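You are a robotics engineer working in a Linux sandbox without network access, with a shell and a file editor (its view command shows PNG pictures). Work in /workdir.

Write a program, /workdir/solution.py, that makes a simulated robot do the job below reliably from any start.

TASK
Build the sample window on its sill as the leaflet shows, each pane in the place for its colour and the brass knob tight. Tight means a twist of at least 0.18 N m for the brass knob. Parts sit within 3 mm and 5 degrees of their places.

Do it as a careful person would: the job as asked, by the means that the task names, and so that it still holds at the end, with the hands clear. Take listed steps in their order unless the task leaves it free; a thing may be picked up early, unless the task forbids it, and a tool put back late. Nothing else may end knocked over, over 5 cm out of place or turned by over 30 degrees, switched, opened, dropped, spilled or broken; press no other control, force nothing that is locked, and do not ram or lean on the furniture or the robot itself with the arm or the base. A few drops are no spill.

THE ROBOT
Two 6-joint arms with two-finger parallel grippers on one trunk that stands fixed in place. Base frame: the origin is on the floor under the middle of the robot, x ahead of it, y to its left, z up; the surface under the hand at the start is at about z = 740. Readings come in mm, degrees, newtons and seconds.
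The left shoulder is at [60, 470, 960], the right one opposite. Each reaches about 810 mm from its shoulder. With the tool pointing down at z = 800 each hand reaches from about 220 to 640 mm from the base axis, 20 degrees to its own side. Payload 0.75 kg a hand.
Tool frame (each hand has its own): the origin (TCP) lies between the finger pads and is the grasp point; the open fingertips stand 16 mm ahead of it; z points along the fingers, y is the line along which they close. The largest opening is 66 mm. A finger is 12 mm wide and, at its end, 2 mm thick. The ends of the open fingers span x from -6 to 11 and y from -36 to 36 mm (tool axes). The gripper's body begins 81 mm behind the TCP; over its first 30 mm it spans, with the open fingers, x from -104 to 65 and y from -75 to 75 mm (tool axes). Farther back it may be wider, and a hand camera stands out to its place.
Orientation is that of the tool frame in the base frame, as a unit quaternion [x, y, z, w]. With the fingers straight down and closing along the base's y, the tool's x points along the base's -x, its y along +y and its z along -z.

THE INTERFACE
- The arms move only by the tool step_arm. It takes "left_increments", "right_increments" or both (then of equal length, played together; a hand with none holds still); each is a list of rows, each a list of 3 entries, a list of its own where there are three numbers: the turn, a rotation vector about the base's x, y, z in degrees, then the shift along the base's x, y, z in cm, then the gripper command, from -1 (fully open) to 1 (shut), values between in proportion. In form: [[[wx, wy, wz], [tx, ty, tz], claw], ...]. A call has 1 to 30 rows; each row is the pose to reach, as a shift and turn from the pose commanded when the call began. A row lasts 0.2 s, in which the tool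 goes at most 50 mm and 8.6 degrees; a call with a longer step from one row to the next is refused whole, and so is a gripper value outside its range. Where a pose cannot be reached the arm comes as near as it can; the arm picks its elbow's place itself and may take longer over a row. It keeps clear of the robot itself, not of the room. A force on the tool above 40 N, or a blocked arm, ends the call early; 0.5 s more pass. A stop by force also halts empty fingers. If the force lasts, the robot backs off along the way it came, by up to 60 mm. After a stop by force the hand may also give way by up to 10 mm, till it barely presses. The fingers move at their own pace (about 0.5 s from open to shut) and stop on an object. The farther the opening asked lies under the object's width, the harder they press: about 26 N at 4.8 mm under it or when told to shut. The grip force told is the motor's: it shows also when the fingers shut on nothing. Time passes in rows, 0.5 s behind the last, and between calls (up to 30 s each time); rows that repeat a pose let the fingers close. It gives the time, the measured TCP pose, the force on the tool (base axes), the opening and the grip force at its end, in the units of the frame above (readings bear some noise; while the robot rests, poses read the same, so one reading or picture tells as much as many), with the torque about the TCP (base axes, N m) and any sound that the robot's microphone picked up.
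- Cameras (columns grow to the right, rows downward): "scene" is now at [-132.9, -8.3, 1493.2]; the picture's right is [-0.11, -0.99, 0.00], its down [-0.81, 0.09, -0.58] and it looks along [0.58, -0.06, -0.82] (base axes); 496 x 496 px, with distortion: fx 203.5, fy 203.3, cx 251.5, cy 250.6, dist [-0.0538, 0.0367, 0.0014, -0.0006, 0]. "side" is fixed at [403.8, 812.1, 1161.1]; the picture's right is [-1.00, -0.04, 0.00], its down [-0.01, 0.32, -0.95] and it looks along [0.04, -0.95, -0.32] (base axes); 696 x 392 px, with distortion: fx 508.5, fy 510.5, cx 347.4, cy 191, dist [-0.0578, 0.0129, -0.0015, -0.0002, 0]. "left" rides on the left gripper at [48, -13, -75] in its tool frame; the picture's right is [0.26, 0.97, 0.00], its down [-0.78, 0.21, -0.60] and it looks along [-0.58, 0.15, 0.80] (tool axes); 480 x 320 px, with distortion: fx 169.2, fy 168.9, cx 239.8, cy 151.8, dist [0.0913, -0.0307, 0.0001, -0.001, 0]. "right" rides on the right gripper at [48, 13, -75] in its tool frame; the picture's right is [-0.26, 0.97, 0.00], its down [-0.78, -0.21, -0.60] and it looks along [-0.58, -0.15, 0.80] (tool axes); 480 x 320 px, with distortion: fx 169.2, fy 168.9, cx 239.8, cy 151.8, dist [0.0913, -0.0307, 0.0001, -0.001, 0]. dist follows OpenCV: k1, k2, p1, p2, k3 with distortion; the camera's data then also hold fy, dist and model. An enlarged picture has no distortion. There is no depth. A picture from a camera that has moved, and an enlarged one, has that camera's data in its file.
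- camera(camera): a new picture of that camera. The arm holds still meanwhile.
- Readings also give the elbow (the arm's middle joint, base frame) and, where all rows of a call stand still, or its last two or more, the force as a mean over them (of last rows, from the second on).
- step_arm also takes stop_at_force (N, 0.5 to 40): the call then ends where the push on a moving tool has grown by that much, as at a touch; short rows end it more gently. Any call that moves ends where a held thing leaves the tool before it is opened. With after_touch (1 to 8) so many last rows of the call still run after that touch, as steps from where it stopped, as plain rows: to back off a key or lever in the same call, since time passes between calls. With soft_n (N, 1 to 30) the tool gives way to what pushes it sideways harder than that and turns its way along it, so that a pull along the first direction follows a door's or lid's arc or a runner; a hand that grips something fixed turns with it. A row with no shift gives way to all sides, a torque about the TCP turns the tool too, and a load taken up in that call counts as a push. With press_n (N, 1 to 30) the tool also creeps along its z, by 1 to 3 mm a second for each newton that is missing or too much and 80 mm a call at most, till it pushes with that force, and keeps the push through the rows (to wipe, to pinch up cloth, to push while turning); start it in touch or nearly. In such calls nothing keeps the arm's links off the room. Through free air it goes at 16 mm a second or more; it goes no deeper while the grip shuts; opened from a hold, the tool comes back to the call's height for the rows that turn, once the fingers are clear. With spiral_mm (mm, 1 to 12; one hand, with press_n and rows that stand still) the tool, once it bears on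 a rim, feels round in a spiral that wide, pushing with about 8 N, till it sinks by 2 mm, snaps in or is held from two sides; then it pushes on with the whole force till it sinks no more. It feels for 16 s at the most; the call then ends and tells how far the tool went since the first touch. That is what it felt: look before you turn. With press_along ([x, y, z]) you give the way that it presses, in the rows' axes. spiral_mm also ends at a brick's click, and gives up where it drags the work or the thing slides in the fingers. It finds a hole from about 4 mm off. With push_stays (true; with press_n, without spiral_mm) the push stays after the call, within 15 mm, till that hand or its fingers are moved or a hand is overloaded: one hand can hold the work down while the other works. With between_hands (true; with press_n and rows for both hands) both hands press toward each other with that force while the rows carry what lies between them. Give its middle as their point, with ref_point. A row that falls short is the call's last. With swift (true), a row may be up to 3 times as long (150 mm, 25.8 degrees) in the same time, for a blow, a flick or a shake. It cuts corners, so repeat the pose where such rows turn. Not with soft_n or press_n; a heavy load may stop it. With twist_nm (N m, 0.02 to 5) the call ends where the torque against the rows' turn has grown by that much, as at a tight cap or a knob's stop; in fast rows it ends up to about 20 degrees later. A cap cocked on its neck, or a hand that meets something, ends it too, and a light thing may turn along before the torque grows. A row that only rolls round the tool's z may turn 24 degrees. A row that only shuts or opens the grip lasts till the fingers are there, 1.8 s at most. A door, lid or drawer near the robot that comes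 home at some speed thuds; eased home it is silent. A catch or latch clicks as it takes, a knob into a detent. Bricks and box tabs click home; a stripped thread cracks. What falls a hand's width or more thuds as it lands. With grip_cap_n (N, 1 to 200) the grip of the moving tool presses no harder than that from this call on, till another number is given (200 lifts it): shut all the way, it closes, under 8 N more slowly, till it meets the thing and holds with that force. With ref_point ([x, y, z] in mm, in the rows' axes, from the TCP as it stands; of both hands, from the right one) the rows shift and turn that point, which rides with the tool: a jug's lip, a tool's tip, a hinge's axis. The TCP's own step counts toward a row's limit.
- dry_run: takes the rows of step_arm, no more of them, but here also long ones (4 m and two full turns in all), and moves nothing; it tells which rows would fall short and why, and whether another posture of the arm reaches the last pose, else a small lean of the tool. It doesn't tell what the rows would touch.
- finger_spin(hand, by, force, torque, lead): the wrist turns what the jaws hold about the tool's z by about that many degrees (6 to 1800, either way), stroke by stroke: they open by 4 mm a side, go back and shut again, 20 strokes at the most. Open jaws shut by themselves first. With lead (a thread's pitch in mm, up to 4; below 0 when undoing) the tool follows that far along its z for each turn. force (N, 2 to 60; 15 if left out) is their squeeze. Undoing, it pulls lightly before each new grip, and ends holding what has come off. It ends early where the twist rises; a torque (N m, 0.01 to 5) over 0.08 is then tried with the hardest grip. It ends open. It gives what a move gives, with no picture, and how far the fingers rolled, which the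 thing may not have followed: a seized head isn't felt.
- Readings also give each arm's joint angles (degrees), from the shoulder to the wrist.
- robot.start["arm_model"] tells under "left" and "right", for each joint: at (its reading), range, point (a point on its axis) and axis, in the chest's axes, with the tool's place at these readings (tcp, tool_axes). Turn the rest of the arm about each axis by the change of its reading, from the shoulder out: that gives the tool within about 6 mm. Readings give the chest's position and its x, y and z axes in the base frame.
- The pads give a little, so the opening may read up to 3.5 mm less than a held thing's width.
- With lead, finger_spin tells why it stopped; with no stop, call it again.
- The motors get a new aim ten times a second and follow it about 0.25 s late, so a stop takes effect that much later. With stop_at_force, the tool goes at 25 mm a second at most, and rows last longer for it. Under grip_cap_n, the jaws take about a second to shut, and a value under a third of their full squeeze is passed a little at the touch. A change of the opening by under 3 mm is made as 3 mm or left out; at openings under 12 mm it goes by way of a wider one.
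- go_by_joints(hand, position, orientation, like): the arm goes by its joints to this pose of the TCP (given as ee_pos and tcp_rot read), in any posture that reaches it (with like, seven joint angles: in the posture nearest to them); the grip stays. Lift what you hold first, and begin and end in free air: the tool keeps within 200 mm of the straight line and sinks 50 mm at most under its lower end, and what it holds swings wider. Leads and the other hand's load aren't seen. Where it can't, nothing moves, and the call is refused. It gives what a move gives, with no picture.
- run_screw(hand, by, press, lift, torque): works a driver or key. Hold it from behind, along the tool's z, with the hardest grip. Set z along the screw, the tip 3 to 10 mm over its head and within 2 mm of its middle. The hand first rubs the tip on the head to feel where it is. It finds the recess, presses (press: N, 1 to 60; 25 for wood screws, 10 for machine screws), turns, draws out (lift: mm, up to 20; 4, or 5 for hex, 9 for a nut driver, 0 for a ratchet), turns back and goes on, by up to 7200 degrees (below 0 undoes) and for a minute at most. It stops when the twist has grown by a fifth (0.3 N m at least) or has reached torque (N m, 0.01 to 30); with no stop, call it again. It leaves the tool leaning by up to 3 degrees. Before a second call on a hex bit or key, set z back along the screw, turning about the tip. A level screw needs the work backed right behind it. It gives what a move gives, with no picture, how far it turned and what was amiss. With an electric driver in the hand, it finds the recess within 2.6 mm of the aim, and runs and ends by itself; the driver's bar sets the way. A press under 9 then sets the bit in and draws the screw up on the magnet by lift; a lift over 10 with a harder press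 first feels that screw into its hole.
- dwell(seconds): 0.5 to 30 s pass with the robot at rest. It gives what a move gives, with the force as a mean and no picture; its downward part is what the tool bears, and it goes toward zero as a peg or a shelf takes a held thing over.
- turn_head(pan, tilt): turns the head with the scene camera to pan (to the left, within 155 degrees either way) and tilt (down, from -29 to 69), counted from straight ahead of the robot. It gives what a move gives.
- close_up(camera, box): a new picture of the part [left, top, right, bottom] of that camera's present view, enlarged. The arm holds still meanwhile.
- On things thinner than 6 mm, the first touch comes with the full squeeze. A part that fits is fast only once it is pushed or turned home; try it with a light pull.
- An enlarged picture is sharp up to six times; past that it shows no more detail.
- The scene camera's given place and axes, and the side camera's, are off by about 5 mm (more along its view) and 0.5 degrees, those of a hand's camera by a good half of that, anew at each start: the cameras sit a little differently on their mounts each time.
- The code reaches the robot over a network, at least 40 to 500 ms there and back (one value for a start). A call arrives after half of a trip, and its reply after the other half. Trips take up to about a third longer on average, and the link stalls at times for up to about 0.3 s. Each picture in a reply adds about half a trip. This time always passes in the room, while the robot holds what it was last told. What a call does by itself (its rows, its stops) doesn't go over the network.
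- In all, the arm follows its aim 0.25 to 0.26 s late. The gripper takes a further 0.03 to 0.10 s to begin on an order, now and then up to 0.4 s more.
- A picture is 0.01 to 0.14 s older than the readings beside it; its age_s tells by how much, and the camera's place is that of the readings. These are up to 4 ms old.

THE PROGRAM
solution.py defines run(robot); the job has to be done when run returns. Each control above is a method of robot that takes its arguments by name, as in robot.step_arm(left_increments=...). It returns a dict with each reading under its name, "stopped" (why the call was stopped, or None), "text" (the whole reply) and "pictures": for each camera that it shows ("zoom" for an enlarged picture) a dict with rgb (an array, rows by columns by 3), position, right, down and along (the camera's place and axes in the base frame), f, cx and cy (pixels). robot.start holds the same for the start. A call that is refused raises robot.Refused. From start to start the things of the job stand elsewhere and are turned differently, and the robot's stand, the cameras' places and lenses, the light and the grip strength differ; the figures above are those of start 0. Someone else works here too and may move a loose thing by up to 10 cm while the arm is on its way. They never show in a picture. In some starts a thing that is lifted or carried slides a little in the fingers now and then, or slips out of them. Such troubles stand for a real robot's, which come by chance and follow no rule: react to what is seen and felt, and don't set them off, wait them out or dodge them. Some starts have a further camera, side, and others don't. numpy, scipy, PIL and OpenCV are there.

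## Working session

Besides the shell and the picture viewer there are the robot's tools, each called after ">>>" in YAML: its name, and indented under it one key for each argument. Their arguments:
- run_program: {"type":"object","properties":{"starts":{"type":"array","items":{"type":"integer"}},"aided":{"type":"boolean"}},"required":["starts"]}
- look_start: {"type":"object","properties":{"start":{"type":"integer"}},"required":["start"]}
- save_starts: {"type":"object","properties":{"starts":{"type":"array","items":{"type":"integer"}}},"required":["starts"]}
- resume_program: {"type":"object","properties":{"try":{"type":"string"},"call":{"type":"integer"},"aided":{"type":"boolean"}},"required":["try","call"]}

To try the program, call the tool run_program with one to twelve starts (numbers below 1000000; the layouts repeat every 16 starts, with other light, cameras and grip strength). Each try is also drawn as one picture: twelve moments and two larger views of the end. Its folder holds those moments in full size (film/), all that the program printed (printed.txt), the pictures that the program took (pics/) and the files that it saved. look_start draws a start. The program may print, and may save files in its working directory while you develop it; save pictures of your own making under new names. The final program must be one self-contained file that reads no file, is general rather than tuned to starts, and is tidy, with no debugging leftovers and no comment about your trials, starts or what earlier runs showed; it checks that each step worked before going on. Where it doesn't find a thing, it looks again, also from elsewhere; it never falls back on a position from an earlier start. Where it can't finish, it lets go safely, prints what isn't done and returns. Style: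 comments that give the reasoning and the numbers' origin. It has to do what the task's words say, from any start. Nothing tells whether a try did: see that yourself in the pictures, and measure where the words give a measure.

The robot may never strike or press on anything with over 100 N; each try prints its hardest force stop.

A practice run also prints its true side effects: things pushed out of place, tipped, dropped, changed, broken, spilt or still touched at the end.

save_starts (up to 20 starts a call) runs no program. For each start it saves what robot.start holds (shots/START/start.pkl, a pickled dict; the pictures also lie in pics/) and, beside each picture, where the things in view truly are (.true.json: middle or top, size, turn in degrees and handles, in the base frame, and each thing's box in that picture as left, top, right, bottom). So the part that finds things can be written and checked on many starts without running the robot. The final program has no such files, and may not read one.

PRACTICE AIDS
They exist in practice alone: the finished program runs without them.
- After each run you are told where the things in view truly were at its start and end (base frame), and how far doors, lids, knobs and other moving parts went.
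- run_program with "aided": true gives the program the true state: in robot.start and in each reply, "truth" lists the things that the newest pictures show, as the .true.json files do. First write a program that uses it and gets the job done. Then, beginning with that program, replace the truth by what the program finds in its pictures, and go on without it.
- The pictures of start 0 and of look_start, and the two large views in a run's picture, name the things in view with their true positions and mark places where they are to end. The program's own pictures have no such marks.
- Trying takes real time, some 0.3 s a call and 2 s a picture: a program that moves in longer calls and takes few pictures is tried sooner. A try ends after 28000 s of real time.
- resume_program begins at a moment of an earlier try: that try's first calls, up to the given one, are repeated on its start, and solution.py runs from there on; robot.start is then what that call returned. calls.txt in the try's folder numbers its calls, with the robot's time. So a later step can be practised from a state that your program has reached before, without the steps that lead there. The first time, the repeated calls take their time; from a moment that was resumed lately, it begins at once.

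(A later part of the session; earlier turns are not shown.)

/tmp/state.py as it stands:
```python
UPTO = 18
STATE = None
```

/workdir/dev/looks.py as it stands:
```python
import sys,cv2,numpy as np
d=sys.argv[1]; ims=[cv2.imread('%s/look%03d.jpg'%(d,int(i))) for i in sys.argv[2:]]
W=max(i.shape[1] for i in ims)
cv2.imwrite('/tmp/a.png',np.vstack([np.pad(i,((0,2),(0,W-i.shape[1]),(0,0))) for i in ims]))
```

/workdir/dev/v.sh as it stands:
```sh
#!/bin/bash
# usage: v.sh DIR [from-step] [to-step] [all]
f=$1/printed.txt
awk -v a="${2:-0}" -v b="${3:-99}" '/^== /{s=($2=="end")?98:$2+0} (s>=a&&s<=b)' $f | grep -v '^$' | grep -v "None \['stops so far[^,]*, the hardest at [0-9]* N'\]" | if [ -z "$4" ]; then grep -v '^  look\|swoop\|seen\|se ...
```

```bash
cd /workdir; python3 dev/looks.py runs/034_start66 210 235; cp /tmp/a.png /tmp/a66.png; W=150 dev/v.sh runs/034_start67 12 13 all | grep -v "look.* s s s blue" | grep  -A45 "INJECT" | cut -c1-150;  W=150 dev/v.sh runs/034_start68 4 4 all | grep -v "look.* s s s blue" | grep  -A45 "INJECT" | cut -c1-150; W=150 dev/v.sh runs/034_start69 8 9 all | grep -v "look.* s s s blue" | grep "near stile" | head -40
```

```text
INJECT drop first bar at [ 296.24 -152.31  791.1 ] [([326.0, -92.0, 750.0], 97.0, 90), ([365.0, -93.0, 748.0], -94.0, 0)]
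SETBACK the first bar slipped out of the right hand
   search sill 3.7 0.3
   search pane block 5.3 0.29
   search post block 6.7 0.28
   search rail 4.5 0.34
   search second bar 4.0 0.31
   search knob 4.9 0.29
   reconsider first bar 
   search first bar 4.3 0.27
   search first bar 4.4 0.28
  look 195 (#432) 0.4s s s s l r blue 38 0.62, bronze 42 0.56, far stile 115 0.67, first bar 75 0.41, frosted 25 0.60, green 38 0.61, knob 43 0.72, le
  look 196 (#432) 0.4s s s s l r blue 38 0.62, bronze 42 0.56, far stile 115 0.67, first bar 88 0.41, frosted 25 0.60, green 38 0.61, knob 43 0.72, le
   reconsider first bar 0.8(75 0.41) 0.5(88 0.41)
  look 197 (#432) 0.2s s s s l r blue 38 0.62, bronze 42 0.56, far stile 114 0.68, first bar 92 0.44, frosted 25 0.57, green 38 0.60, knob 43 0.72, le
first bar L w20 at(-17,-6) tilt 52 az -109 camup pass cost 9.8
   search first bar 3.0 0.34
   search first bar 3.4 0.33
  look 198 (#438) 0.4s s l l far stile 4 0.77, first bar 358 0.17, knob 20 0.70, left 44 0.71, mullion 14 0.89, near stile 18 0.81, pane block 3 0.96,
  look 199 (#438) 0.4s s l l far stile 4 0.77, first bar 355 0.50, knob 20 0.70, left 43 0.62, mullion 14 0.89, near stile 18 0.81, pane block 3 0.96,
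  look 200 (#438) 0.6s s l l far stile 4 0.77, first bar 344 0.42, knob 20 0.70, left 44 0.63, mullion 14 0.89, near stile 18 0.81, pane block 3 0.96,
   reconsider first bar -1.3(358 0.17) 1.3(355 0.50) 1.4(344 0.42)
  look 201 (#438) 0.3s s l l far stile 4 0.77, first bar 327 0.43, knob 20 0.70, left 44 0.63, mullion 14 0.89, near stile 18 0.81, pane block 3 0.96,
   search first bar 3.4 0.25
  look 202 (#438) 0.4s s l l far stile 4 0.77, first bar 327 0.43, knob 20 0.70, left 44 0.63, mullion 14 0.89, near stile 18 0.81, pane block 3 0.96,
SETBACK the first bar is not where it was
   search sill 3.2 0.3
   search pane block 5.4 0.29
   search post block 6.7 0.28
   search rail 4.6 0.34
   search second bar 3.3 0.31
   search knob 4.9 0.29
   search first bar 4.4 0.25
   MOVED first bar 0.5647040662301838 [-0.22  1.7  -1.43 -0.06  0.98  1.27]
second bar L w20 at(-17,8) tilt 35 az -94 camdn seat cost 8.3
  look 217 (#452) 0.5s s l l first bar 169 0.47, green 6 0.90, knob 25 0.74, left 106 0.86, mullion 13 0.60, near stile 30 0.91, pane block 23 0.73, r
   search second bar 4.4 0.2
  look 218 (#452) 0.7s s l l first bar 168 0.51, green 6 0.91, knob 25 0.75, left 107 0.85, mullion 13 0.61, near stile 30 0.91, pane block 23 0.75, r
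  look 219 (#458) 0.2s s l l first bar 155 0.34, green 4 0.94, knob 27 0.71, left 114 0.86, mullion 19 0.69, near stile 30 0.87, pane block 19 0.72, r
   search second bar 3.6 0.19
  look 220 (#458) 0.6s s l l first bar 159 0.46, green 4 0.94, knob 27 0.70, left 114 0.85, mullion 19 0.72, near stile 30 0.87, pane block 19 0.74, r
   width 19.1 32.9 off [ 0.98 -0.36  0.28  0.11  0.31 -0.25]
  look 221 (#464) 0.6s s l l bronze 33 0.62, first bar 283 0.40, frosted 12 0.74, knob 39 0.61, left 330 0.77, mullion 26 0.78, near stile 47 0.85, pa
  look 222 (#464) 0.6s s l l bronze 33 0.62, first bar 283 0.40, frosted 12 0.74, knob 38 0.59, left 328 0.78, mullion 28 0.78, near stile 47 0.85, pa
  look 223 (#464) 0.8s s l l bronze 33 0.62, first bar 283 0.40, frosted 12 0.74, knob 39 0.61, left 332 0.77, mullion 27 0.75, near stile 47 0.85, pa
  look 224 (#464) 1.1s s l l bronze 33 0.62, first bar 283 0.40, frosted 12 0.74, knob 40 0.57, left 314 0.62, mullion 27 0.77, near stile 47 0.85, pa
INJECT drop knob at [541.52  23.06 778.7 ] [([587.0, 9.0, 756.0], 59.0, 134)]
SETBACK the knob slipped out of the left hand
   search sill 6.4 0.34
   search pane block 3.8 0.31
   search post block 3.9 0.27
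   search rail 5.2 0.34
   search second bar 4.3 0.23
   search first bar 4.1 0.3
   reconsider knob 
   search knob 3.9 0.3
   search knob 3.8 0.3
   search knob 4.0 0.27
   search knob 4.0 0.28
   search knob 4.1 0.28
   search knob 4.0 0.27
   search knob 4.3 0.3
   search knob 4.3 0.3
   search knob 3.9 0.35
   search knob 4.1 0.33
   search knob 4.2 0.32
   search knob 4.2 0.31
   search knob 3.2 0.27
   search knob 4.3 0.26
   search knob 4.0 0.28
   search knob 3.8 0.29
   search knob 4.2 0.29
   search knob 4.0 0.29
   search knob 3.7 0.29
   search knob 4.0 0.27
   search knob 3.8 0.3
   search knob 4.2 0.32
   search knob 4.0 0.32
   search knob 4.0 0.31
   search knob 3.9 0.28
   search knob 3.9 0.27
  look 46 (#77) 0.2s s s s l r blue 83 0.64, bronze 65 0.61, far stile 40 0.89, first bar 59 0.85, frosted 77 0.75, green 59 0.55, knob 35 0.43, left 
  look 47 (#77) 0.2s s s s l r blue 83 0.64, bronze 65 0.61, far stile 40 0.89, first bar 59 0.85, frosted 77 0.75, green 59 0.55, knob 53 0.38, left 
  look 48 (#77) 0.2s s s s l r blue 83 0.64, bronze 65 0.61, far stile 40 0.89, first bar 59 0.85, frosted 77 0.75, green 59 0.55, knob 52 0.49, left 
  look 49 (#77) 0.2s s s s l r blue 83 0.64, bronze 65 0.61, far stile 40 0.89, first bar 59 0.85, frosted 77 0.75, green 59 0.55, knob 39 0.54, left 
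  look 50 (#77) 0.2s s s s l r blue 83 0.64, bronze 65 0.61, far stile 40 0.89, first bar 59 0.85, frosted 77 0.75, green 59 0.55, knob 38 0.48, left 
  look 51 (#77) 0.2s s s s l r blue 83 0.64, bronze 65 0.61, far stile 40 0.89, first bar 59 0.85, frosted 77 0.75, green 59 0.55, knob 45 0.49, left 
  look 52 (#77) 0.2s s s s l r blue 83 0.64, bronze 65 0.61, far stile 40 0.89, first bar 59 0.85, frosted 77 0.75, green 59 0.55, knob 49 0.53, left 
  look 53 (#77) 0.2s s s s l r blue 83 0.64, bronze 65 0.61, far stile 40 0.89, first bar 59 0.85, frosted 77 0.75, green 59 0.55, knob 40 0.52, left 
  look 54 (#77) 0.2s s s s l r blue 83 0.64, bronze 65 0.61, far stile 40 0.89, first bar 59 0.85, frosted 77 0.75, green 59 0.55, knob 40 0.56, left 
  look 55 (#77) 0.2s s s s l r blue 83 0.64, bronze 65 0.61, far stile 40 0.89, first bar 59 0.85, frosted 77 0.75, green 59 0.55, knob 55 0.43, left 
  look 56 (#77) 0.2s s s s l r blue 83 0.64, bronze 65 0.61, far stile 40 0.89, first bar 59 0.85, frosted 77 0.75, green 59 0.55, knob 36 0.46, left 
near stile L w24 at(0,132) tilt 30 az 72 camup seat cost 1.2
  look 61 (#138) 0.2s s l l far stile 99 0.66, first bar 88 0.88, knob 16 0.69, left 88 0.86, mullion 15 0.78, near stile 271 0.89, post block 516 0.8
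  look 62 (#143) 0.1s s l l far stile 69 0.73, first bar 88 0.88, knob 18 0.82, left 112 0.88, mullion 11 0.64, near stile 242 0.91, post block 470 0.
  look 63 (#149) 0.2s s l l far stile 84 0.66, left 271 0.88, mullion 12 0.65, near stile 204 0.89, post block 211 0.81, rail 28 0.57, sill 121 0.75
  look 64 (#149) 0.2s s l l far stile 84 0.66, left 271 0.89, mullion 12 0.59, near stile 204 0.90, post block 211 0.81, rail 28 0.54, sill 121 0.74
  look 65 (#149) 0.3s s l l far stile 84 0.66, left 271 0.89, mullion 12 0.64, near stile 205 0.89, post block 212 0.81, rail 28 0.54, sill 121 0.75
  look 66 (#149) 0.2s s l l far stile 84 0.65, left 275 0.50, mullion 12 0.58, near stile 180 0.39, post block 246 0.71, rail 28 0.53, sill 121 0.74
  look 67 (#149) 0.3s s l l far stile 84 0.66, left 274 0.50, mullion 12 0.58, near stile 179 0.40, post block 251 0.70, rail 28 0.53, sill 121 0.74
   reconsider near stile 5.7(204 0.89) 5.4(204 0.90) 5.4(205 0.89) -0.7(180 0.39) -0.4(179 0.40)
  look 68 (#149) 0.2s s l l far stile 84 0.66, left 271 0.88, mullion 12 0.65, near stile 204 0.89, post block 211 0.81, rail 28 0.57, sill 121 0.75
INJECT drop near stile at [497.26 222.77 807.86] [([632.0, 177.0, 837.0], -108.0, 0), ([437.0, 188.0, 753.0], 30.0, 90)]
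SETBACK the near stile slipped out of the left hand
   reconsider near stile -1.7(138 0.12)
   search near stile 3.0 0.33
   search near stile 4.3 0.33
   reconsider near stile 2.4(170 0.63) 2.4(146 0.66) 2.3(168 0.62) 2.1(136 0.63) -0.5(150 0.29) -0.2(171 0.30) -0.4(177 0.29) -0.2(154 0.30)
  look 93 (#166) 0.2s s l l far stile 240 0.67, left 99 0.89, near stile 3 0.51, post block 507 0.81, sill 51 0.92
  look 94 (#166) 0.2s s l l far stile 192 0.66, left 100 0.88, near stile 3 0.51, post block 458 0.82, sill 51 0.92
  look 95 (#172) 0.1s s l l far stile 198 0.64, left 110 0.90, near stile 3 0.60, post block 452 0.81, sill 51 0.93
  look 96 (#172) 0.2s s l l far stile 198 0.64, left 108 0.89, near stile 3 0.61, post block 449 0.81, sill 51 0.93
  look 103 (#183) 0.6s s s l l far stile 245 0.91, first bar 108 0.58, knob 42 0.69, left 259 0.91, mullion 312 0.74, near stile 88 0.49, post block 1
  look 104 (#183) 0.6s s s l l far stile 251 0.88, first bar 108 0.58, knob 42 0.69, left 265 0.88, mullion 312 0.74, near stile 88 0.50, post block 1
  look 105 (#183) 0.7s s s l l far stile 239 0.91, first bar 108 0.58, knob 42 0.69, left 253 0.90, mullion 312 0.74, near stile 89 0.49, post block 1
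  look 106 (#183) 0.6s s s l l far stile 222 0.62, first bar 108 0.58, knob 42 0.69, left 235 0.64, mullion 313 0.74, near stile 88 0.50, post block 1
  look 107 (#183) 0.7s s s l l far stile 230 0.51, first bar 108 0.58, knob 42 0.69, left 249 0.52, mullion 312 0.74, near stile 89 0.49, post block 1
  look 108 (#183) 0.5s s s l l far stile 245 0.91, first bar 108 0.58, knob 42 0.69, left 259 0.91, mullion 312 0.74, near stile 88 0.49, post block 1
  look 109 (#190) 0.5s s s l l far stile 224 0.85, first bar 108 0.63, knob 42 0.68, left 238 0.85, mullion 277 0.76, near stile 88 0.58, post block 9
  look 110 (#196) 0.3s s s l l far stile 235 0.84, first bar 108 0.66, knob 42 0.72, left 249 0.84, mullion 278 0.78, near stile 86 0.58, post block 9
  look 111 (#203) 0.5s s s l l far stile 208 0.86, first bar 108 0.69, knob 43 0.72, left 222 0.86, mullion 281 0.75, near stile 87 0.57, post block 9
  look 112 (#208) 0.4s s s l l far stile 209 0.82, first bar 108 0.70, knob 43 0.70, left 223 0.82, mullion 276 0.78, near stile 85 0.57, post block 9
  look 113 (#213) 0.3s s s l l far stile 173 0.81, first bar 108 0.72, knob 43 0.69, left 185 0.81, mullion 276 0.79, near stile 85 0.56, post block 9
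  look 114 (#218) 0.3s s s l l far stile 174 0.86, first bar 108 0.73, knob 43 0.71, left 188 0.86, mullion 277 0.77, near stile 85 0.57, post block 8
  look 115 (#223) 0.2s s l l far stile 151 0.72, left 76 0.85, mullion 254 0.63, near stile 86 0.60, post block 155 0.88, rail 48 0.92, sill 680 0.72
near stile L w26 at(0,85) tilt 20 az 32 cam pass cost 2.6
   search near stile 3.5 0.26
   search near stile 3.8 0.26
  look 116 (#228) 0.4s s l l far stile 92 0.82, first bar 167 0.85, left 69 0.86, mullion 34 0.44, near stile 207 0.35, pane block 2 0.50, post block 
  look 117 (#228) 0.4s s l l far stile 92 0.83, first bar 167 0.86, left 69 0.86, mullion 34 0.44, near stile 135 0.59, pane block 2 0.50, post block 
  look 118 (#228) 0.6s s l l far stile 92 0.83, first bar 167 0.86, left 69 0.86, mullion 34 0.44, near stile 267 0.53, pane block 2 0.49, post block 
  look 119 (#228) 0.5s s l l far stile 92 0.82, first bar 167 0.86, left 69 0.86, mullion 34 0.44, near stile 214 0.53, pane block 2 0.50, post block 
```

View /tmp/a66.png

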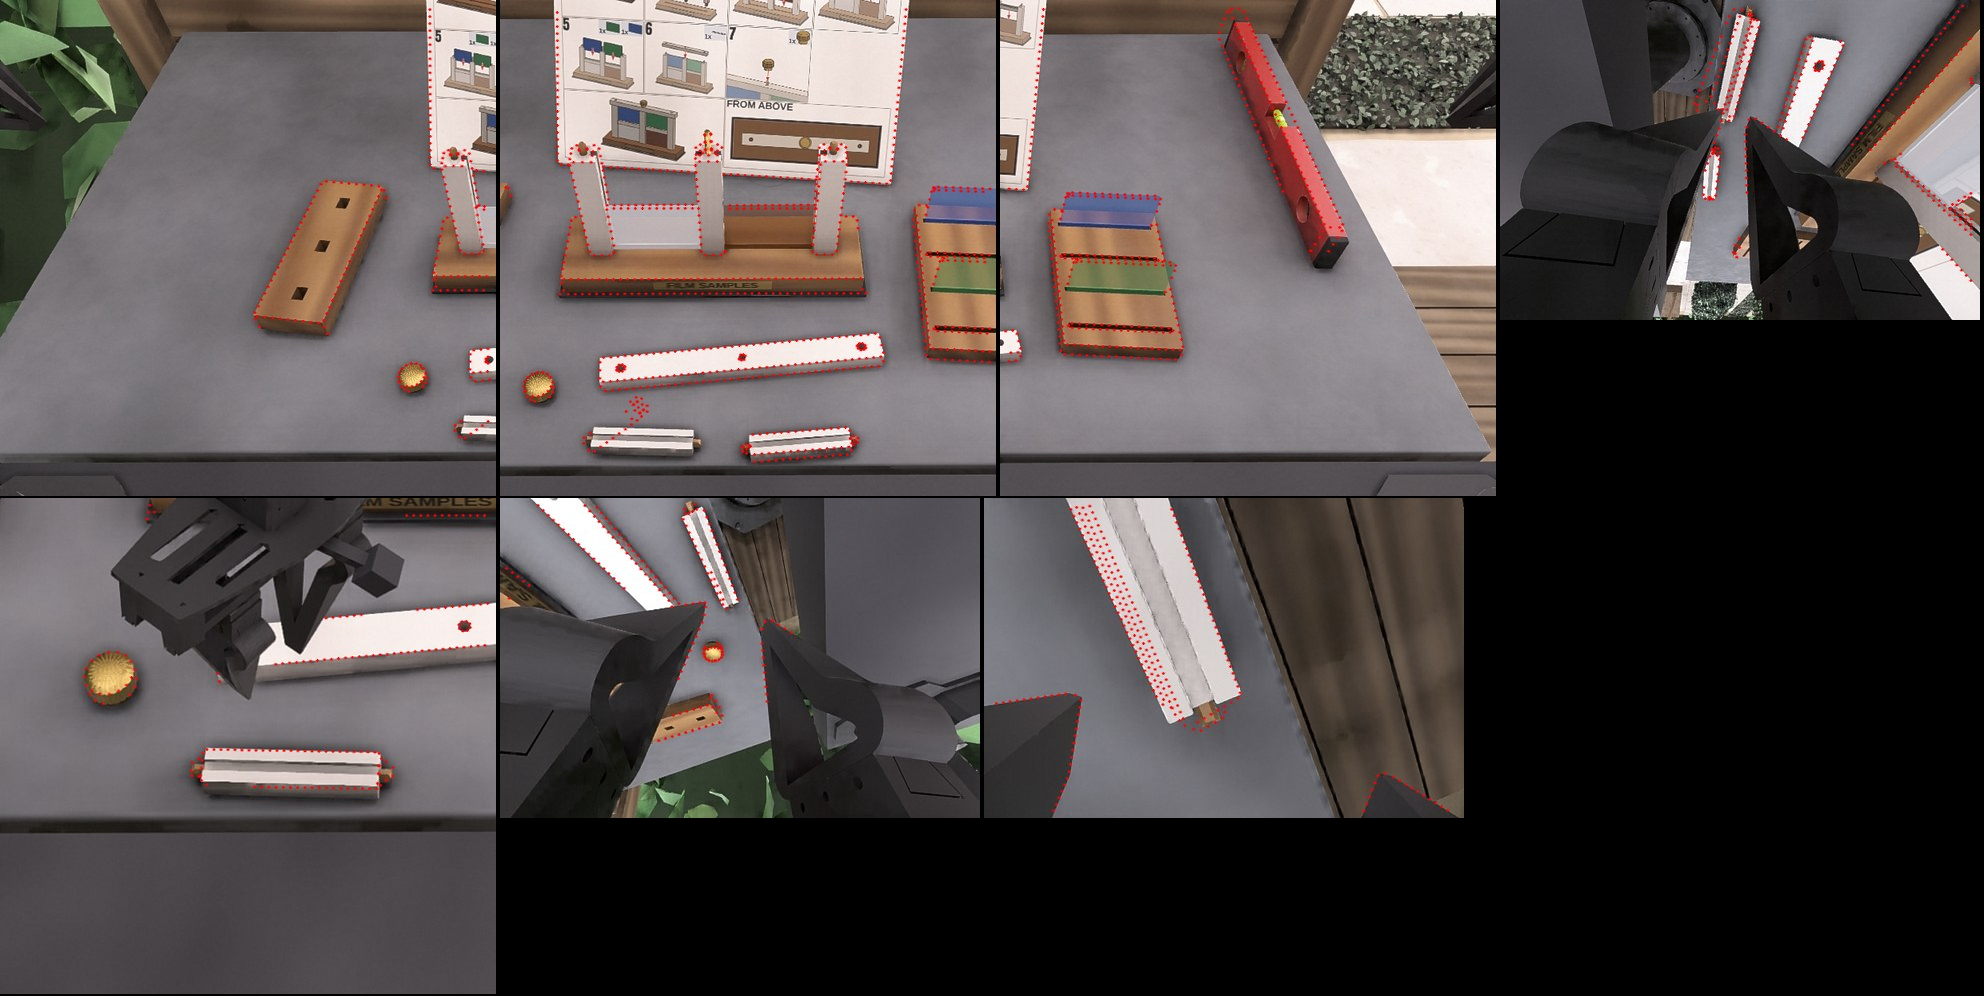

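```bash
cd /workdir; ls; ls src dev; wc -l src/*.py; cat dev/build.sh dev/mk.sh
```

```text
__pycache__
dev
pics
runs
shots
solution.py
src
start0
dev:
arm0.py
bench.py
bfit.py
build.sh
bundle.py
calls.py
devtools.py
drops1.py
ed.py
findtest.py
fitsurv.py
geo.py
kin.py
knob.py
layouts.py
lib.py
locktest.py
looks.py
mk.sh
mkbench.py
mont.py
off.py
p.sh
pics.py
plantest.py
resets.py
seatstats.py
shares.py
src_027
src_029
src_032
surv.py
t_a.py
t_b.py
t_c.py
t_d.py
t_drop.py
t_j.py
t_k.py
t_k2.py
t_k3.py
t_k4.py
t_k5.py
t_k6.py
t_survey.py
tr.py
v.sh
vis0.py
x0.py

src:
a_base.py
b_shapes.py
c_edges.py
d_world.py
e_rig.py
f_find.py
g_plan.py
h_job.py
z_run.py
   151 src/a_base.py
   139 src/b_shapes.py
   183 src/c_edges.py
   207 src/d_world.py
   205 src/e_rig.py
   352 src/f_find.py
   483 src/g_plan.py
   579 src/h_job.py
    14 src/z_run.py
  2313 total
#!/bin/bash
# usage: build.sh tail-file...
cd /workdir; cat src/[a-y]_*.py "$@" > solution.py; python3 -m py_compile solution.py && wc -l solution.py
#!/bin/bash
# usage: mk.sh tail upto [state.pkl]
cd /workdir; python3 - "$2" "$3" > /tmp/state.py <<'P'
import sys,zlib,base64,pickle
print('UPTO =',sys.argv[1])
if sys.argv[2]:
    b=open(sys.argv[2],'rb').read(); print('STATE =',repr(base64.b64encode(zlib.compress(b)).decode())); print('call',pickle.loads(b)['call'],file=sys.stderr)
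else: print('STATE = None')
P
dev/build.sh dev/devtools.py dev/layouts.py /tmp/state.py $1
```

```bash
cd /workdir; cat src/a_base.py src/b_shapes.py src/c_edges.py
```

```text
"""Builds the sample window: posts, lower panes, bars, upper panes, head rail, knob.

The parts fit within about half a millimetre, but the arms are soft and lie degrees away from
their readings. So one filter estimates the errors of arms and cameras together with the pose of
every part, from the parts' edges in close-ups, and each move is aimed through that estimate.
Lengths are mm and angles radians unless a name or comment says degrees.
"""
import collections
import contextlib
import functools
import itertools

import cv2
import numpy as np
from scipy import ndimage
from scipy.spatial import ConvexHull
from scipy.spatial.transform import Rotation

# ---------------------------------------------------------------- rigid motions

DEG = np.pi / 180


def norm(v, axis=None):
    return np.linalg.norm(v, axis=axis)


def unit(v):
    return np.asarray(v, float) / norm(v)


def frame(place=(0, 0, 0), axes=None):
    pose = np.eye(4)
    pose[:3, 3] = place
    if axes is not None:
        pose[:3, :3] = axes
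    return pose


def turn(axis, angle):
    pose = np.eye(4)
    i, j = {'x': (1, 2), 'y': (2, 0), 'z': (0, 1)}[axis]
    pose[i, i] = pose[j, j] = np.cos(angle)
    pose[j, i] = np.sin(angle)
    pose[i, j] = -pose[j, i]
    return pose


def turns(axis, *degrees):
    return [turn(axis, angle * DEG) for angle in degrees]


ROUND = turns('z', *range(0, 360, 15))


def inv(pose):
    return frame(-pose[:3, :3].T @ pose[:3, 3], pose[:3, :3].T)


def apply(pose, points):
    return np.asarray(points, float) @ pose[:3, :3].T + pose[:3, 3]


def raised(pose, height):
    return frame((0, 0, height)) @ pose


def backed(pose, distance):
    return pose @ frame((0, 0, -distance))


def nudge(step):
    """The pose for a shift and a rotation vector."""
    return frame(step[:3], cv2.Rodrigues(np.array(step[3:], float))[0])


def gap(a, b):
    """Shift and rotation vector from pose a to pose b, in a's axes."""
    d = inv(a) @ b
    return np.r_[d[:3, 3], Rotation.from_matrix(d[:3, :3]).as_rotvec()]


def adjoint(pose):
    """Maps a small motion in the pose's own axes to the same motion about the base origin."""
    out = np.zeros((6, 6))
    out[:3, :3] = out[3:, 3:] = pose[:3, :3]
    out[:3, 3:] = np.cross(pose[:3, 3], pose[:3, :3].T).T
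    return out


def spread(shift, degrees):
    """Six standard deviations from a shift and an angle, each one number or three."""
    return np.r_[np.ones(3) * shift, np.ones(3) * degrees * DEG]


# ---------------------------------------------------------------- the arms' kinematics

# Link lengths and ranges are those of robot.start["arm_model"], whose third joint is fixed. The
# elbow's and the wrist's ranges end here 7 or 8 degrees before they are straight.
SIDES = {'left': 1, 'right': -1}
OTHER = {'left': 'right', 'right': 'left'}
UPPER_ARM, FOREARM, HAND = (59.55, 0, 300), 300, 199.74
LOWEST = np.radians([-175, -104, 18, -175, 8, -175])
HIGHEST = np.radians([175, 70, 178, 175, 126, 175])
JOINT_AXES = 'zyyzyz'
JOINT_STEPS = [frame(p) for p in ((0, 0, 0), (0, 0, 0), UPPER_ARM, (0, 0, FOREARM), (0, 0, 0), (0, 0, 0))]
TOOL_STEP = frame((0, 0, HAND))


def shoulder(hand):
    return np.array([60, 470 * SIDES[hand], 960.])


def chain(hand, q):
    """The frames behind each of the six joints, then the tool's."""
    pose, frames = frame(shoulder(hand)), []
    for step, axis, angle in zip(JOINT_STEPS, JOINT_AXES, q):
        pose = pose @ step @ turn(axis, angle)
        frames.append(pose)
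    return frames + [pose @ TOOL_STEP]


def forward(hand, q):
    return chain(hand, q)[-1]


def inverse(hand, pose):
    """Joint angles (elbow up, wrist not flipped) for a tool pose or many; NaN where too far."""
    x, y, z = (pose[..., :3, 3] - HAND * pose[..., :3, 2] - shoulder(hand)).T
    upper, skew = norm(UPPER_ARM), np.arctan2(UPPER_ARM[0], UPPER_ARM[2])
    cosine = (x * x + y * y + z * z - upper ** 2 - FOREARM ** 2) / (2 * upper * FOREARM)
    bend, waist = np.arccos(np.where(np.abs(cosine) <= 1, cosine, np.nan)), np.arctan2(y, x)
    slope = np.arctan2(np.hypot(x, y), z) + bend - np.arctan2(FOREARM * np.sin(bend), upper + FOREARM * cosine)
    # The tool's axes along the base's, then along the forearm's, which slopes that far from upright.
    x, y, z = pose[..., 0, :3].T, pose[..., 1, :3].T, pose[..., 2, :3].T
    x, y = np.cos(waist) * x + np.sin(waist) * y, np.cos(waist) * y - np.sin(waist) * x
    x, z = np.cos(slope) * x - np.sin(slope) * z, np.sin(slope) * x + np.cos(slope) * z
    return np.array([waist, slope - bend - skew, bend + skew, np.arctan2(y[2], x[2]),
                     np.arccos(np.clip(z[2], -1, 1)), np.arctan2(z[1], -z[0])]).T


def joint_room(q):
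    """Angle left to the nearest end of a range, the stretched elbow or the straight wrist."""
    return np.nan_to_num(np.minimum(q - LOWEST, HIGHEST - q).min(-1), nan=-1)


def pointing(place, heading, tilt):
    """A tool pose that leans by tilt from straight down toward the heading."""
    return frame(place) @ turn('z', heading) @ turn('y', np.pi - tilt)


# ---------------------------------------------------------------- shapes

TABLE = 740
# Rough colours under even light; only the steps between neighbouring colours are compared.
COLOURS = {'table': (105, 103, 105), 'wood': (160, 110, 68), 'white': (215, 207, 203),
           'dark': (42, 42, 45), 'hole': (70, 45, 28), 'brass': (190, 150, 60),
           'robot': (45, 43, 43), 'finger': (40, 38, 38), 'unknown': (120, 115, 105),
           'bronze': (120, 65, 40), 'green': (50, 140, 70), 'frosted': (205, 200, 205),
           'blue': (50, 85, 180), 'red': (180, 48, 50)}
OPACITY = {'bronze': .5, 'green': .5, 'frosted': .75, 'blue': .55}


class Solid:
    """A convex piece of one material, with its face planes and edges."""

    def __init__(self, corners, stuff):
        self.corners, self.stuff = np.array(corners, float), stuff
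        hull = ConvexHull(self.corners)
        _, first = np.unique(np.round(hull.equations, 4) + 0., axis=0, return_index=True)
        self.planes = hull.equations[np.sort(first)]
        on = (np.abs(self.corners @ self.planes[:, :3].T + self.planes[:, 3]) < 1e-3).astype(int)
        self.edges = np.argwhere(np.triu(on @ on.T >= 2, 1))
        low, high = self.corners.min(0), self.corners.max(0)
        self.middle, self.half = (low + high) / 2, (high - low) / 2


def box(xs, ys, zs, stuff):
    return Solid(list(itertools.product(xs, ys, zs)), stuff)


def loft(sections, stuff):
    """A solid through rectangles, each given as (x range, y range, z)."""
    return Solid([(x, y, z) for xs, ys, z in sections for x in xs for y in ys], stuff)


def lathe(x, profile, stuff, sides=16):
    """A round solid about the vertical through x, from (radius, z) pairs."""
    mean = 2 / (1 + np.cos(np.pi / sides))
    return Solid([(x + mean * r * np.cos(a), mean * r * np.sin(a), z)
                  for r, z in profile for a in np.arange(sides) * 2 * np.pi / sides], stuff)


def pm(size, middle=0):
    return middle - size, middle + size


# The parts' sizes were measured in close-ups. In every part x runs along the window's width,
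# y through it and z up; a post's origin is its shoulder, the sill's and the blocks' their top.
PITCH, POST, TENON, GROOVE = 124, 147, 22, 3.15
DOWEL, STUD = 14, 30


def post(core, top):
    return [box(pm(13), (GROOVE, 12), (0, POST), 'white'), box(pm(13), (-12, -GROOVE), (0, POST), 'white'),
            box(core, pm(GROOVE), (0, POST), 'white'), top,
            loft([(pm(6), pm(7.5), 0), (pm(6), pm(7.5), 2 - TENON), (pm(4), pm(5.5), -TENON)], 'wood')]


SHAPES = {
    'sill': [box(pm(170), pm(50), (-30, -27), 'dark'), box(pm(165), pm(45), (-27, 0), 'wood'),
             box(pm(PITCH), pm(GROOVE), (-1, .02), 'hole')]
    + [box(pm(6.5, x), pm(8), (-1, .02), 'hole') for x in (-PITCH, 0, PITCH)],
    'post block': [box(pm(40), pm(105), (-28, 0), 'wood')],
    'pane block': [box(pm(65), pm(100), (-20, 0), 'wood')]
    + [box(pm(58), pm(3, y), (-1, .02), 'hole') for y in (-75, -25, 25, 75)],
    'stile': post((-13, 6), lathe(0, [(4, POST), (4, POST + DOWEL - 2.7), (2.3, POST + DOWEL)], 'wood')),
    'mullion': post(pm(6), lathe(0, [(3, POST), (3, POST + STUD)], 'brass')),
    'bar': [box(pm(48.3), (3, 10), pm(8), 'white'), box(pm(48.3), (-10, -3), pm(8), 'white'),
            box(pm(48.3), pm(3), pm(4.5), 'white'),
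            box((48.3, 55.5), pm(2.5), pm(4.5), 'wood'), box((-55.5, -48.3), pm(2.5), pm(4.5), 'wood')],
    'rail': [box(pm(145), pm(14), pm(9), 'white')]
    + [lathe(x, [(r, 8), (r, 9.02)], 'hole', 8) for x, r in ((-PITCH, 4.45), (0, 3.6), (PITCH, 4.45))],
    'knob': [lathe(0, [(9.8, 0), (9.8, 3.7), (8.6, 4.9)], 'brass'), lathe(0, [(3.3, -.02), (3.3, 1)], 'dark', 8),
             lathe(0, [(7, 6), (13.9, 9.2), (13.9, 20.4), (10.5, 23.2)], 'brass')],
    'level': [box(pm(225), pm(11), (0, 52), 'red')],
    'leaflet': [loft([(pm(210), pm(96), 0), (pm(210), (73, 77), 245)], 'white')],
}
for tint in OPACITY:
    SHAPES[tint] = [loft([(pm(53), pm(2.5), -36), (pm(55.5), pm(2.5), -33.5),
                          (pm(55.5), pm(2.5), 33.5), (pm(53), pm(2.5), 36)], tint)]
TABLE_TOP = box((165, 1000), pm(750), (700, TABLE), 'table')
DECK = box((-300, 157), pm(700), (700, 883), 'robot')

# The gripper in its tool frame, measured in pictures of it; a finger's y counts from its pad.
FINGER_TIP = [((-4.2, 5.85), (-.3, 1.1), 16), ((-18.5, 14), (3.6, 19.4), -25)]
FINGER_ROOT = [((-20, 15), (3.6, 20), -25), ((-28, 26), (4, 26), -36), ((-26, 22), (5, 27), -48),
               ((-20, 20), (7, 27), -72)]
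FINGER_BOXES = [((-6, 7), (0, 3.5), (11, 16)), ((-8.5, 8.5), (0, 6.5), (4, 11)), ((-12, 10.5), (0, 11), (-6, 4)),
                ((-16, 13), (2, 16), (-16, -6)), ((-20, 16), (3, 20), (-26, -16)), ((-24, 20), (4, 23), (-30, -26)),
                ((-27, 24), (4, 25), (-34, -30)), ((-28, 26), (4, 27), (-48, -34)), ((-21, 21), (6, 27), (-72, -48))]
HAND_BODY = [box((-35, 28), pm(76), (-95, -69), 'robot'), box((-40, 25), pm(26), (-135, -95), 'robot'),
             box(pm(35), pm(35), (-225, -135), 'robot'), box((-112, -35), pm(26), (-137, -87), 'robot')]
LENS_BOX = {hand: box((25, 68), pm(16, -15 * side), (-98, -70), 'robot') for hand, side in SIDES.items()}
ARM_LINKS = {1: box((-30, 80), pm(32), (0, 320), 'robot'), 2: box(pm(32), pm(32), (-30, FOREARM), 'robot')}
FINGER_SOLIDS = [loft(FINGER_TIP, 'finger'), loft(FINGER_ROOT, 'robot')]
FINGER_BLOCKS = [box(*b, 'robot') for b in FINGER_BOXES]


def fingers(tool, opening, solids):
    """(pose, solid) of both fingers; the second is the mirror image of the first."""
    pad = frame((0, opening / 2, 0))
    return [(pose, s) for pose in (tool @ pad, tool @ np.diag([1., -1, 1, 1]) @ pad) for s in solids]


class Boxes:
    """Oriented boxes, for clearance tests."""

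    def __init__(self, middle, axes, half):
        self.middle, self.axes, self.half = middle, axes, half

    @classmethod
    def of(cls, pieces):
        pieces = [(pose, s) for pose, s in pieces if s.stuff != 'hole']
        return cls(np.array([apply(pose, s.middle) for pose, s in pieces]).reshape(-1, 3),
                   np.array([pose[:3, :3] for pose, _ in pieces]).reshape(-1, 3, 3),
                   np.array([s.half for _, s in pieces]).reshape(-1, 3))

    def at(self, pose):
        return Boxes(apply(pose, self.middle), pose[:3, :3] @ self.axes, self.half)

    def __add__(self, other):
        return Boxes(*(np.concatenate([getattr(self, k), getattr(other, k)]) for k in ('middle', 'axes', 'half')))

    def clearance(self, other, enough=40):
        """A lower bound of the distance (separating axes), negative if they overlap."""
        offset = other.middle[None] - self.middle[:, None]
        outside = np.abs(np.einsum('abi,bij->abj', offset, other.axes)) - other.half
        i, j = np.nonzero(norm(np.maximum(outside, 0), 2) - norm(self.half, 1)[:, None] < enough)
        if not len(i):
            return enough
        a, b = self.axes[i].transpose(0, 2, 1), other.axes[j].transpose(0, 2, 1)
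        u, v = a[:, :, None], b[:, None]
        across = (u[..., [1, 2, 0]] * v[..., [2, 0, 1]] - u[..., [2, 0, 1]] * v[..., [1, 2, 0]]).reshape(-1, 9, 3)
        ways = np.concatenate([a, b, across / np.maximum(norm(across, 2), 1e-3)[..., None]], 1)
        apart = (np.abs(ways @ offset[i, j][..., None]) - np.abs(ways @ self.axes[i]) @ self.half[i][..., None]
                 - np.abs(ways @ other.axes[j]) @ other.half[j][..., None])
        return min(enough, apart.max(1).min())


# ---------------------------------------------------------------- edges in pictures

def camera_pose(picture):
    axes = np.array([picture['right'], picture['down'], picture['along']]).T
    return frame(picture['position'], Rotation.from_matrix(axes).as_matrix())


def project(picture, camera, points):
    seen = apply(inv(camera), points)
    return seen[..., :2] / np.maximum(seen[..., 2:], 1e-3) * picture['f'] + [picture['cx'], picture['cy']]


def rays(picture, camera, pixels):
    flat = (pixels - [picture['cx'], picture['cy']]) / picture['f']
    ways = np.c_[flat, np.ones(len(flat))] @ camera[:3, :3].T
    return ways / norm(ways, 1)[:, None]


def cast(scene, eye, ways):
    """Traces rays through (name, pose, solid) pieces.

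    Gives depth, piece and normal of the first hit, the colour seen, and the first opaque piece.
    """
    count = len(ways)
    depth, piece, normal = np.full((2, count), np.inf), np.full((2, count), -1), np.zeros((2, count, 3))
    for k, (_, pose, solid) in enumerate(scene):
        centre = apply(pose, solid.middle) - eye
        near = np.flatnonzero(centre @ centre - (ways @ centre) ** 2 < solid.half @ solid.half)
        if not len(near):
            continue
        faces = solid.planes[:, :3] @ pose[:3, :3].T
        slant = ways[near] @ faces.T
        slant[np.abs(slant) < 1e-12] = 1e-12
        along = -(solid.planes[:, 3] + faces @ (eye - pose[:3, 3])) / slant
        entries = np.where(slant < 0, along, -np.inf)
        entry, layer = entries.max(1), int(solid.stuff in OPACITY)
        hit = (entry < np.where(slant > 0, along, np.inf).min(1)) & (entry > 0) & (entry < depth[layer, near])
        i = near[hit]
        depth[layer, i], piece[layer, i], normal[layer, i] = entry[hit], k, faces[entries.argmax(1)[hit]]
    glass = depth[1] < depth[0]
    colours = np.array([COLOURS[s.stuff] for _, _, s in scene] + [COLOURS['unknown']], float)
    cover = (np.array([OPACITY.get(s.stuff, 1) for _, _, s in scene] + [0])[piece[1]] * glass)[:, None]
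    colour = colours[piece[0]] * (.74 + .26 * normal[0, :, 2:]) * (1 - cover) + .85 * cover * colours[piece[1]]
    first = glass.astype(int), np.arange(count)
    return depth[first], piece[first], normal[first], colour, piece[0]


def edge_points(picture, camera, scene, names, spacing=7):
    """Points on the named things' edges, spacing pixels apart: place, direction, piece, edge."""
    size, found = np.array(picture['rgb'].shape[1::-1]), [np.zeros((0, 8))]
    for k, (name, pose, solid) in enumerate(scene):
        if name not in names:
            continue
        corners = apply(pose, solid.corners)
        depth, pixels = apply(inv(camera), corners)[:, 2], project(picture, camera, corners)
        if depth.max() < 10 or depth.min() > 10 and ((pixels.max(0) < 0) | (pixels.min(0) > size)).any():
            continue
        for e, (a, b) in enumerate(solid.edges):
            length = norm(pixels[a] - pixels[b])
            if length < 2.5:
                continue
            n = int(np.clip(length / spacing, 1, 300))
            t = (np.arange(n) + .5) / n
            if min(depth[a], depth[b]) > 10:
                t = t * depth[a] / (t * depth[a] + (1 - t) * depth[b])
            line = corners[b] - corners[a]
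            found.append(np.c_[corners[a] + t[:, None] * line, np.tile([*unit(line), k, e], (n, 1))])
    found = np.vstack(found)
    pixels = project(picture, camera, found[:, :3])
    ahead = apply(inv(camera), found[:, :3])[:, 2] > 15
    return found[ahead & (pixels > 5).all(1) & (pixels < size - 6).all(1)]


def visible_edges(picture, camera, scene, names):
    """Those edge points that should show, with their pixel, normal and expected colour step."""
    found = edge_points(picture, camera, scene, names)
    points, own, eye = found[:, :3], found[:, 6].astype(int), camera[:3, 3]
    pixels = project(picture, camera, points)
    along = project(picture, camera, points + .1 * found[:, 3:6]) - pixels
    across = along[:, ::-1] * [1, -1] / (norm(along, 1)[:, None] + 1e-12)
    # Four rays across each point tell what lies on both sides, and whether that is wide enough.
    probes = np.vstack([pixels + k * across for k in (-2.5, -.3, .3, 2.5)])
    depth, piece, normal, colour, behind = (a.reshape(4, len(points), *a.shape[1:])
                                            for a in cast(scene, eye, rays(picture, camera, probes)))
    distance = norm(points - eye, 1)
    close = .5 + 6 * distance / picture['f']
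    labels = {}
    surface = np.array([labels.setdefault((n, s.stuff), len(labels)) for n, _, s in scene] + [-1])[piece]
    stuffs = np.array([s.stuff for _, _, s in scene] + ['unknown'])
    facing = (normal[:-1] * normal[1:]).sum(2)
    same = surface[1] == surface[2]
    jump = np.abs(np.minimum(depth[1], 1e5) - np.minimum(depth[2], 1e5)) > 2 * close
    shows = (((piece[1:3] == own) & (np.abs(depth[1:3] - distance) < close)).any(0)
             & (depth[1:3].min(0) > distance - close) & (surface[0] == surface[1]) & (surface[2] == surface[3])
             & (~same | ((facing[1] < .75) | jump) & (facing[0] > .9) & (facing[2] > .9) & (stuffs[own] != 'finger'))
             & ~(stuffs[piece] == 'robot').any(0))
    edges = dict(point=points, pixel=pixels, across=across, piece=own, line=own * 1000 + found[:, 7],
                 step=np.log(colour[3] / colour[0]), vague=(stuffs[behind] == 'unknown').any(0))
    return {k: v[shows] for k, v in edges.items()}


# Log colour as brightness, red against blue, and green against both.
OPPONENTS = np.array([[1, 1, 1], [1.5, 0, -1.5], [-1, 2, -1]]).T / 3


def edge_matches(picture, edges, doubt, keep=5):
    """The likeliest picture edges across each point (doubt: pixels): offsets and weights."""
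    reach = int(np.clip(3 * doubt.max() + 2, 5, 70))
    steps = np.arange(-reach - 3, reach + 4.)
    line = edges['pixel'][:, None] + steps[:, None] * edges['across'][:, None]
    along, image, profile = edges['across'][:, None, ::-1] * [1, -1], picture['rgb'].astype(np.float32), 0
    for k in range(-2, 3):
        at = (line + k * along).astype(np.float32)
        profile += cv2.remap(image, at[..., 0], at[..., 1], cv2.INTER_LINEAR, borderMode=cv2.BORDER_REPLICATE) / 5
    slope = norm(profile[:, 3:-1] - profile[:, 1:-3], 2)
    before, here, after = slope[:, :-2], slope[:, 1:-1], slope[:, 2:]
    offset = steps[3:-3] + .5 * (before - after) / np.minimum(before - 2 * here + after, -1e-6)
    log = np.log(profile + 6)
    step = (log[:, 5:-1] + log[:, 6:] - log[:, 1:-5] - log[:, :-6]) / 2 @ OPPONENTS
    expected = (edges['step'] @ OPPONENTS)[:, None]
    # Shading changes brightness much more than hue; an unknown background leaves both open.
    width = ([.25, .06, .04] + [.25, .35, .35] * np.abs(expected) + edges['vague'][:, None, None] * [.6, .4, .3])
    contrast = norm(step * [1, 2, 2], 2)
    weight = ((here > before) & (here >= after)) * np.exp(-.5 * (((step - expected) / width) ** 2).sum(2))
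    weight *= contrast ** 2 / (contrast ** 2 + .08 ** 2) * here ** 2 / (here ** 2 + 8 ** 2)
    best = np.argsort(-weight * np.exp(-.5 * (steps[3:-3] / (2 * doubt[:, None] + 3)) ** 2), 1)[:, :keep]
    return np.take_along_axis(offset, best, 1), np.take_along_axis(weight, best, 1)


def edge_slopes(picture, camera, edges):
    """How far each point moves across its edge (pixels) per small motion about the base origin."""
    seen, across = apply(inv(camera), edges['point']), edges['across']
    push = np.c_[across, -(across * seen[:, :2]).sum(1) / seen[:, 2]] * picture['f'] / seen[:, 2:] @ camera[:3, :3].T
    return np.c_[push, np.cross(edges['point'], push)]


class EdgeFit:
    """Robust fit of a state with unit prior to edge points that each have several matches."""
    STRAY = .03  # weight of the guess that none of a point's matches is its edge

    def __init__(self, slopes, offsets, weights, share, noise, prior):
        self.slopes, self.offsets, self.weights = slopes, offsets, weights
        self.share, self.noise, self.prior = share, noise, prior

    def likeness(self, moved, width, rows=slice(None)):
        return self.weights[rows] * np.exp(-.5 * ((moved[..., None] - self.offsets[rows]) / width[:, None]) ** 2)

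    def merit(self, moved, width, rows=slice(None)):
        return (self.share[rows] * np.log1p(self.likeness(moved, width, rows).sum(-1) / self.STRAY)).sum(-1)

    def value(self, state):
        return self.merit(self.slopes @ state, 1.5 * self.noise) - .5 * norm(state - self.prior) ** 2

    def settle(self, state, blurs):
        """Reweighted least squares from coarse to fine: state, information, matched share."""
        for blur in blurs:
            width = np.hypot(self.noise, blur)
            trust = self.likeness(self.slopes @ state, width)
            trust /= trust.sum(1, keepdims=True) + self.STRAY
            gain = self.share / width ** 2
            information = np.eye(len(state)) + (self.slopes.T * gain * trust.sum(1)) @ self.slopes
            state = np.linalg.solve(information, self.prior + self.slopes.T @ (gain * (trust * self.offsets).sum(1)))
        return state, information, trust.sum(1)

    def solve(self, groups, rng):
        """Settles from where it stands, then from random starts within each group of directions."""
        best = self.settle(np.zeros(len(self.prior)), (2, 1.4, 1, .5, 0, 0))
        for ways in groups:
            slopes = self.slopes @ ways
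            doubt = norm(slopes, 1)
            rows = rng.permutation(np.flatnonzero(doubt > 1.5))[:250]
            if len(rows) < 5:
                continue
            start, tries = best[0], rng.normal(size=(1200, ways.shape[1])) * rng.uniform(.3, 1.5, (1200, 1))
            merits = self.merit(self.slopes[rows] @ start + tries @ slopes[rows].T,
                                np.hypot(self.noise, .25 * doubt)[rows], rows) - .5 * (tries ** 2).sum(1)
            for k in np.argsort(-merits)[:5]:
                found = self.settle(start + ways @ tries[k], [b * doubt for b in (.25, .18, .12, .07, .04, .02, 0, 0)])
                if self.value(found[0]) > self.value(best[0]):
                    best = found
        return best
```

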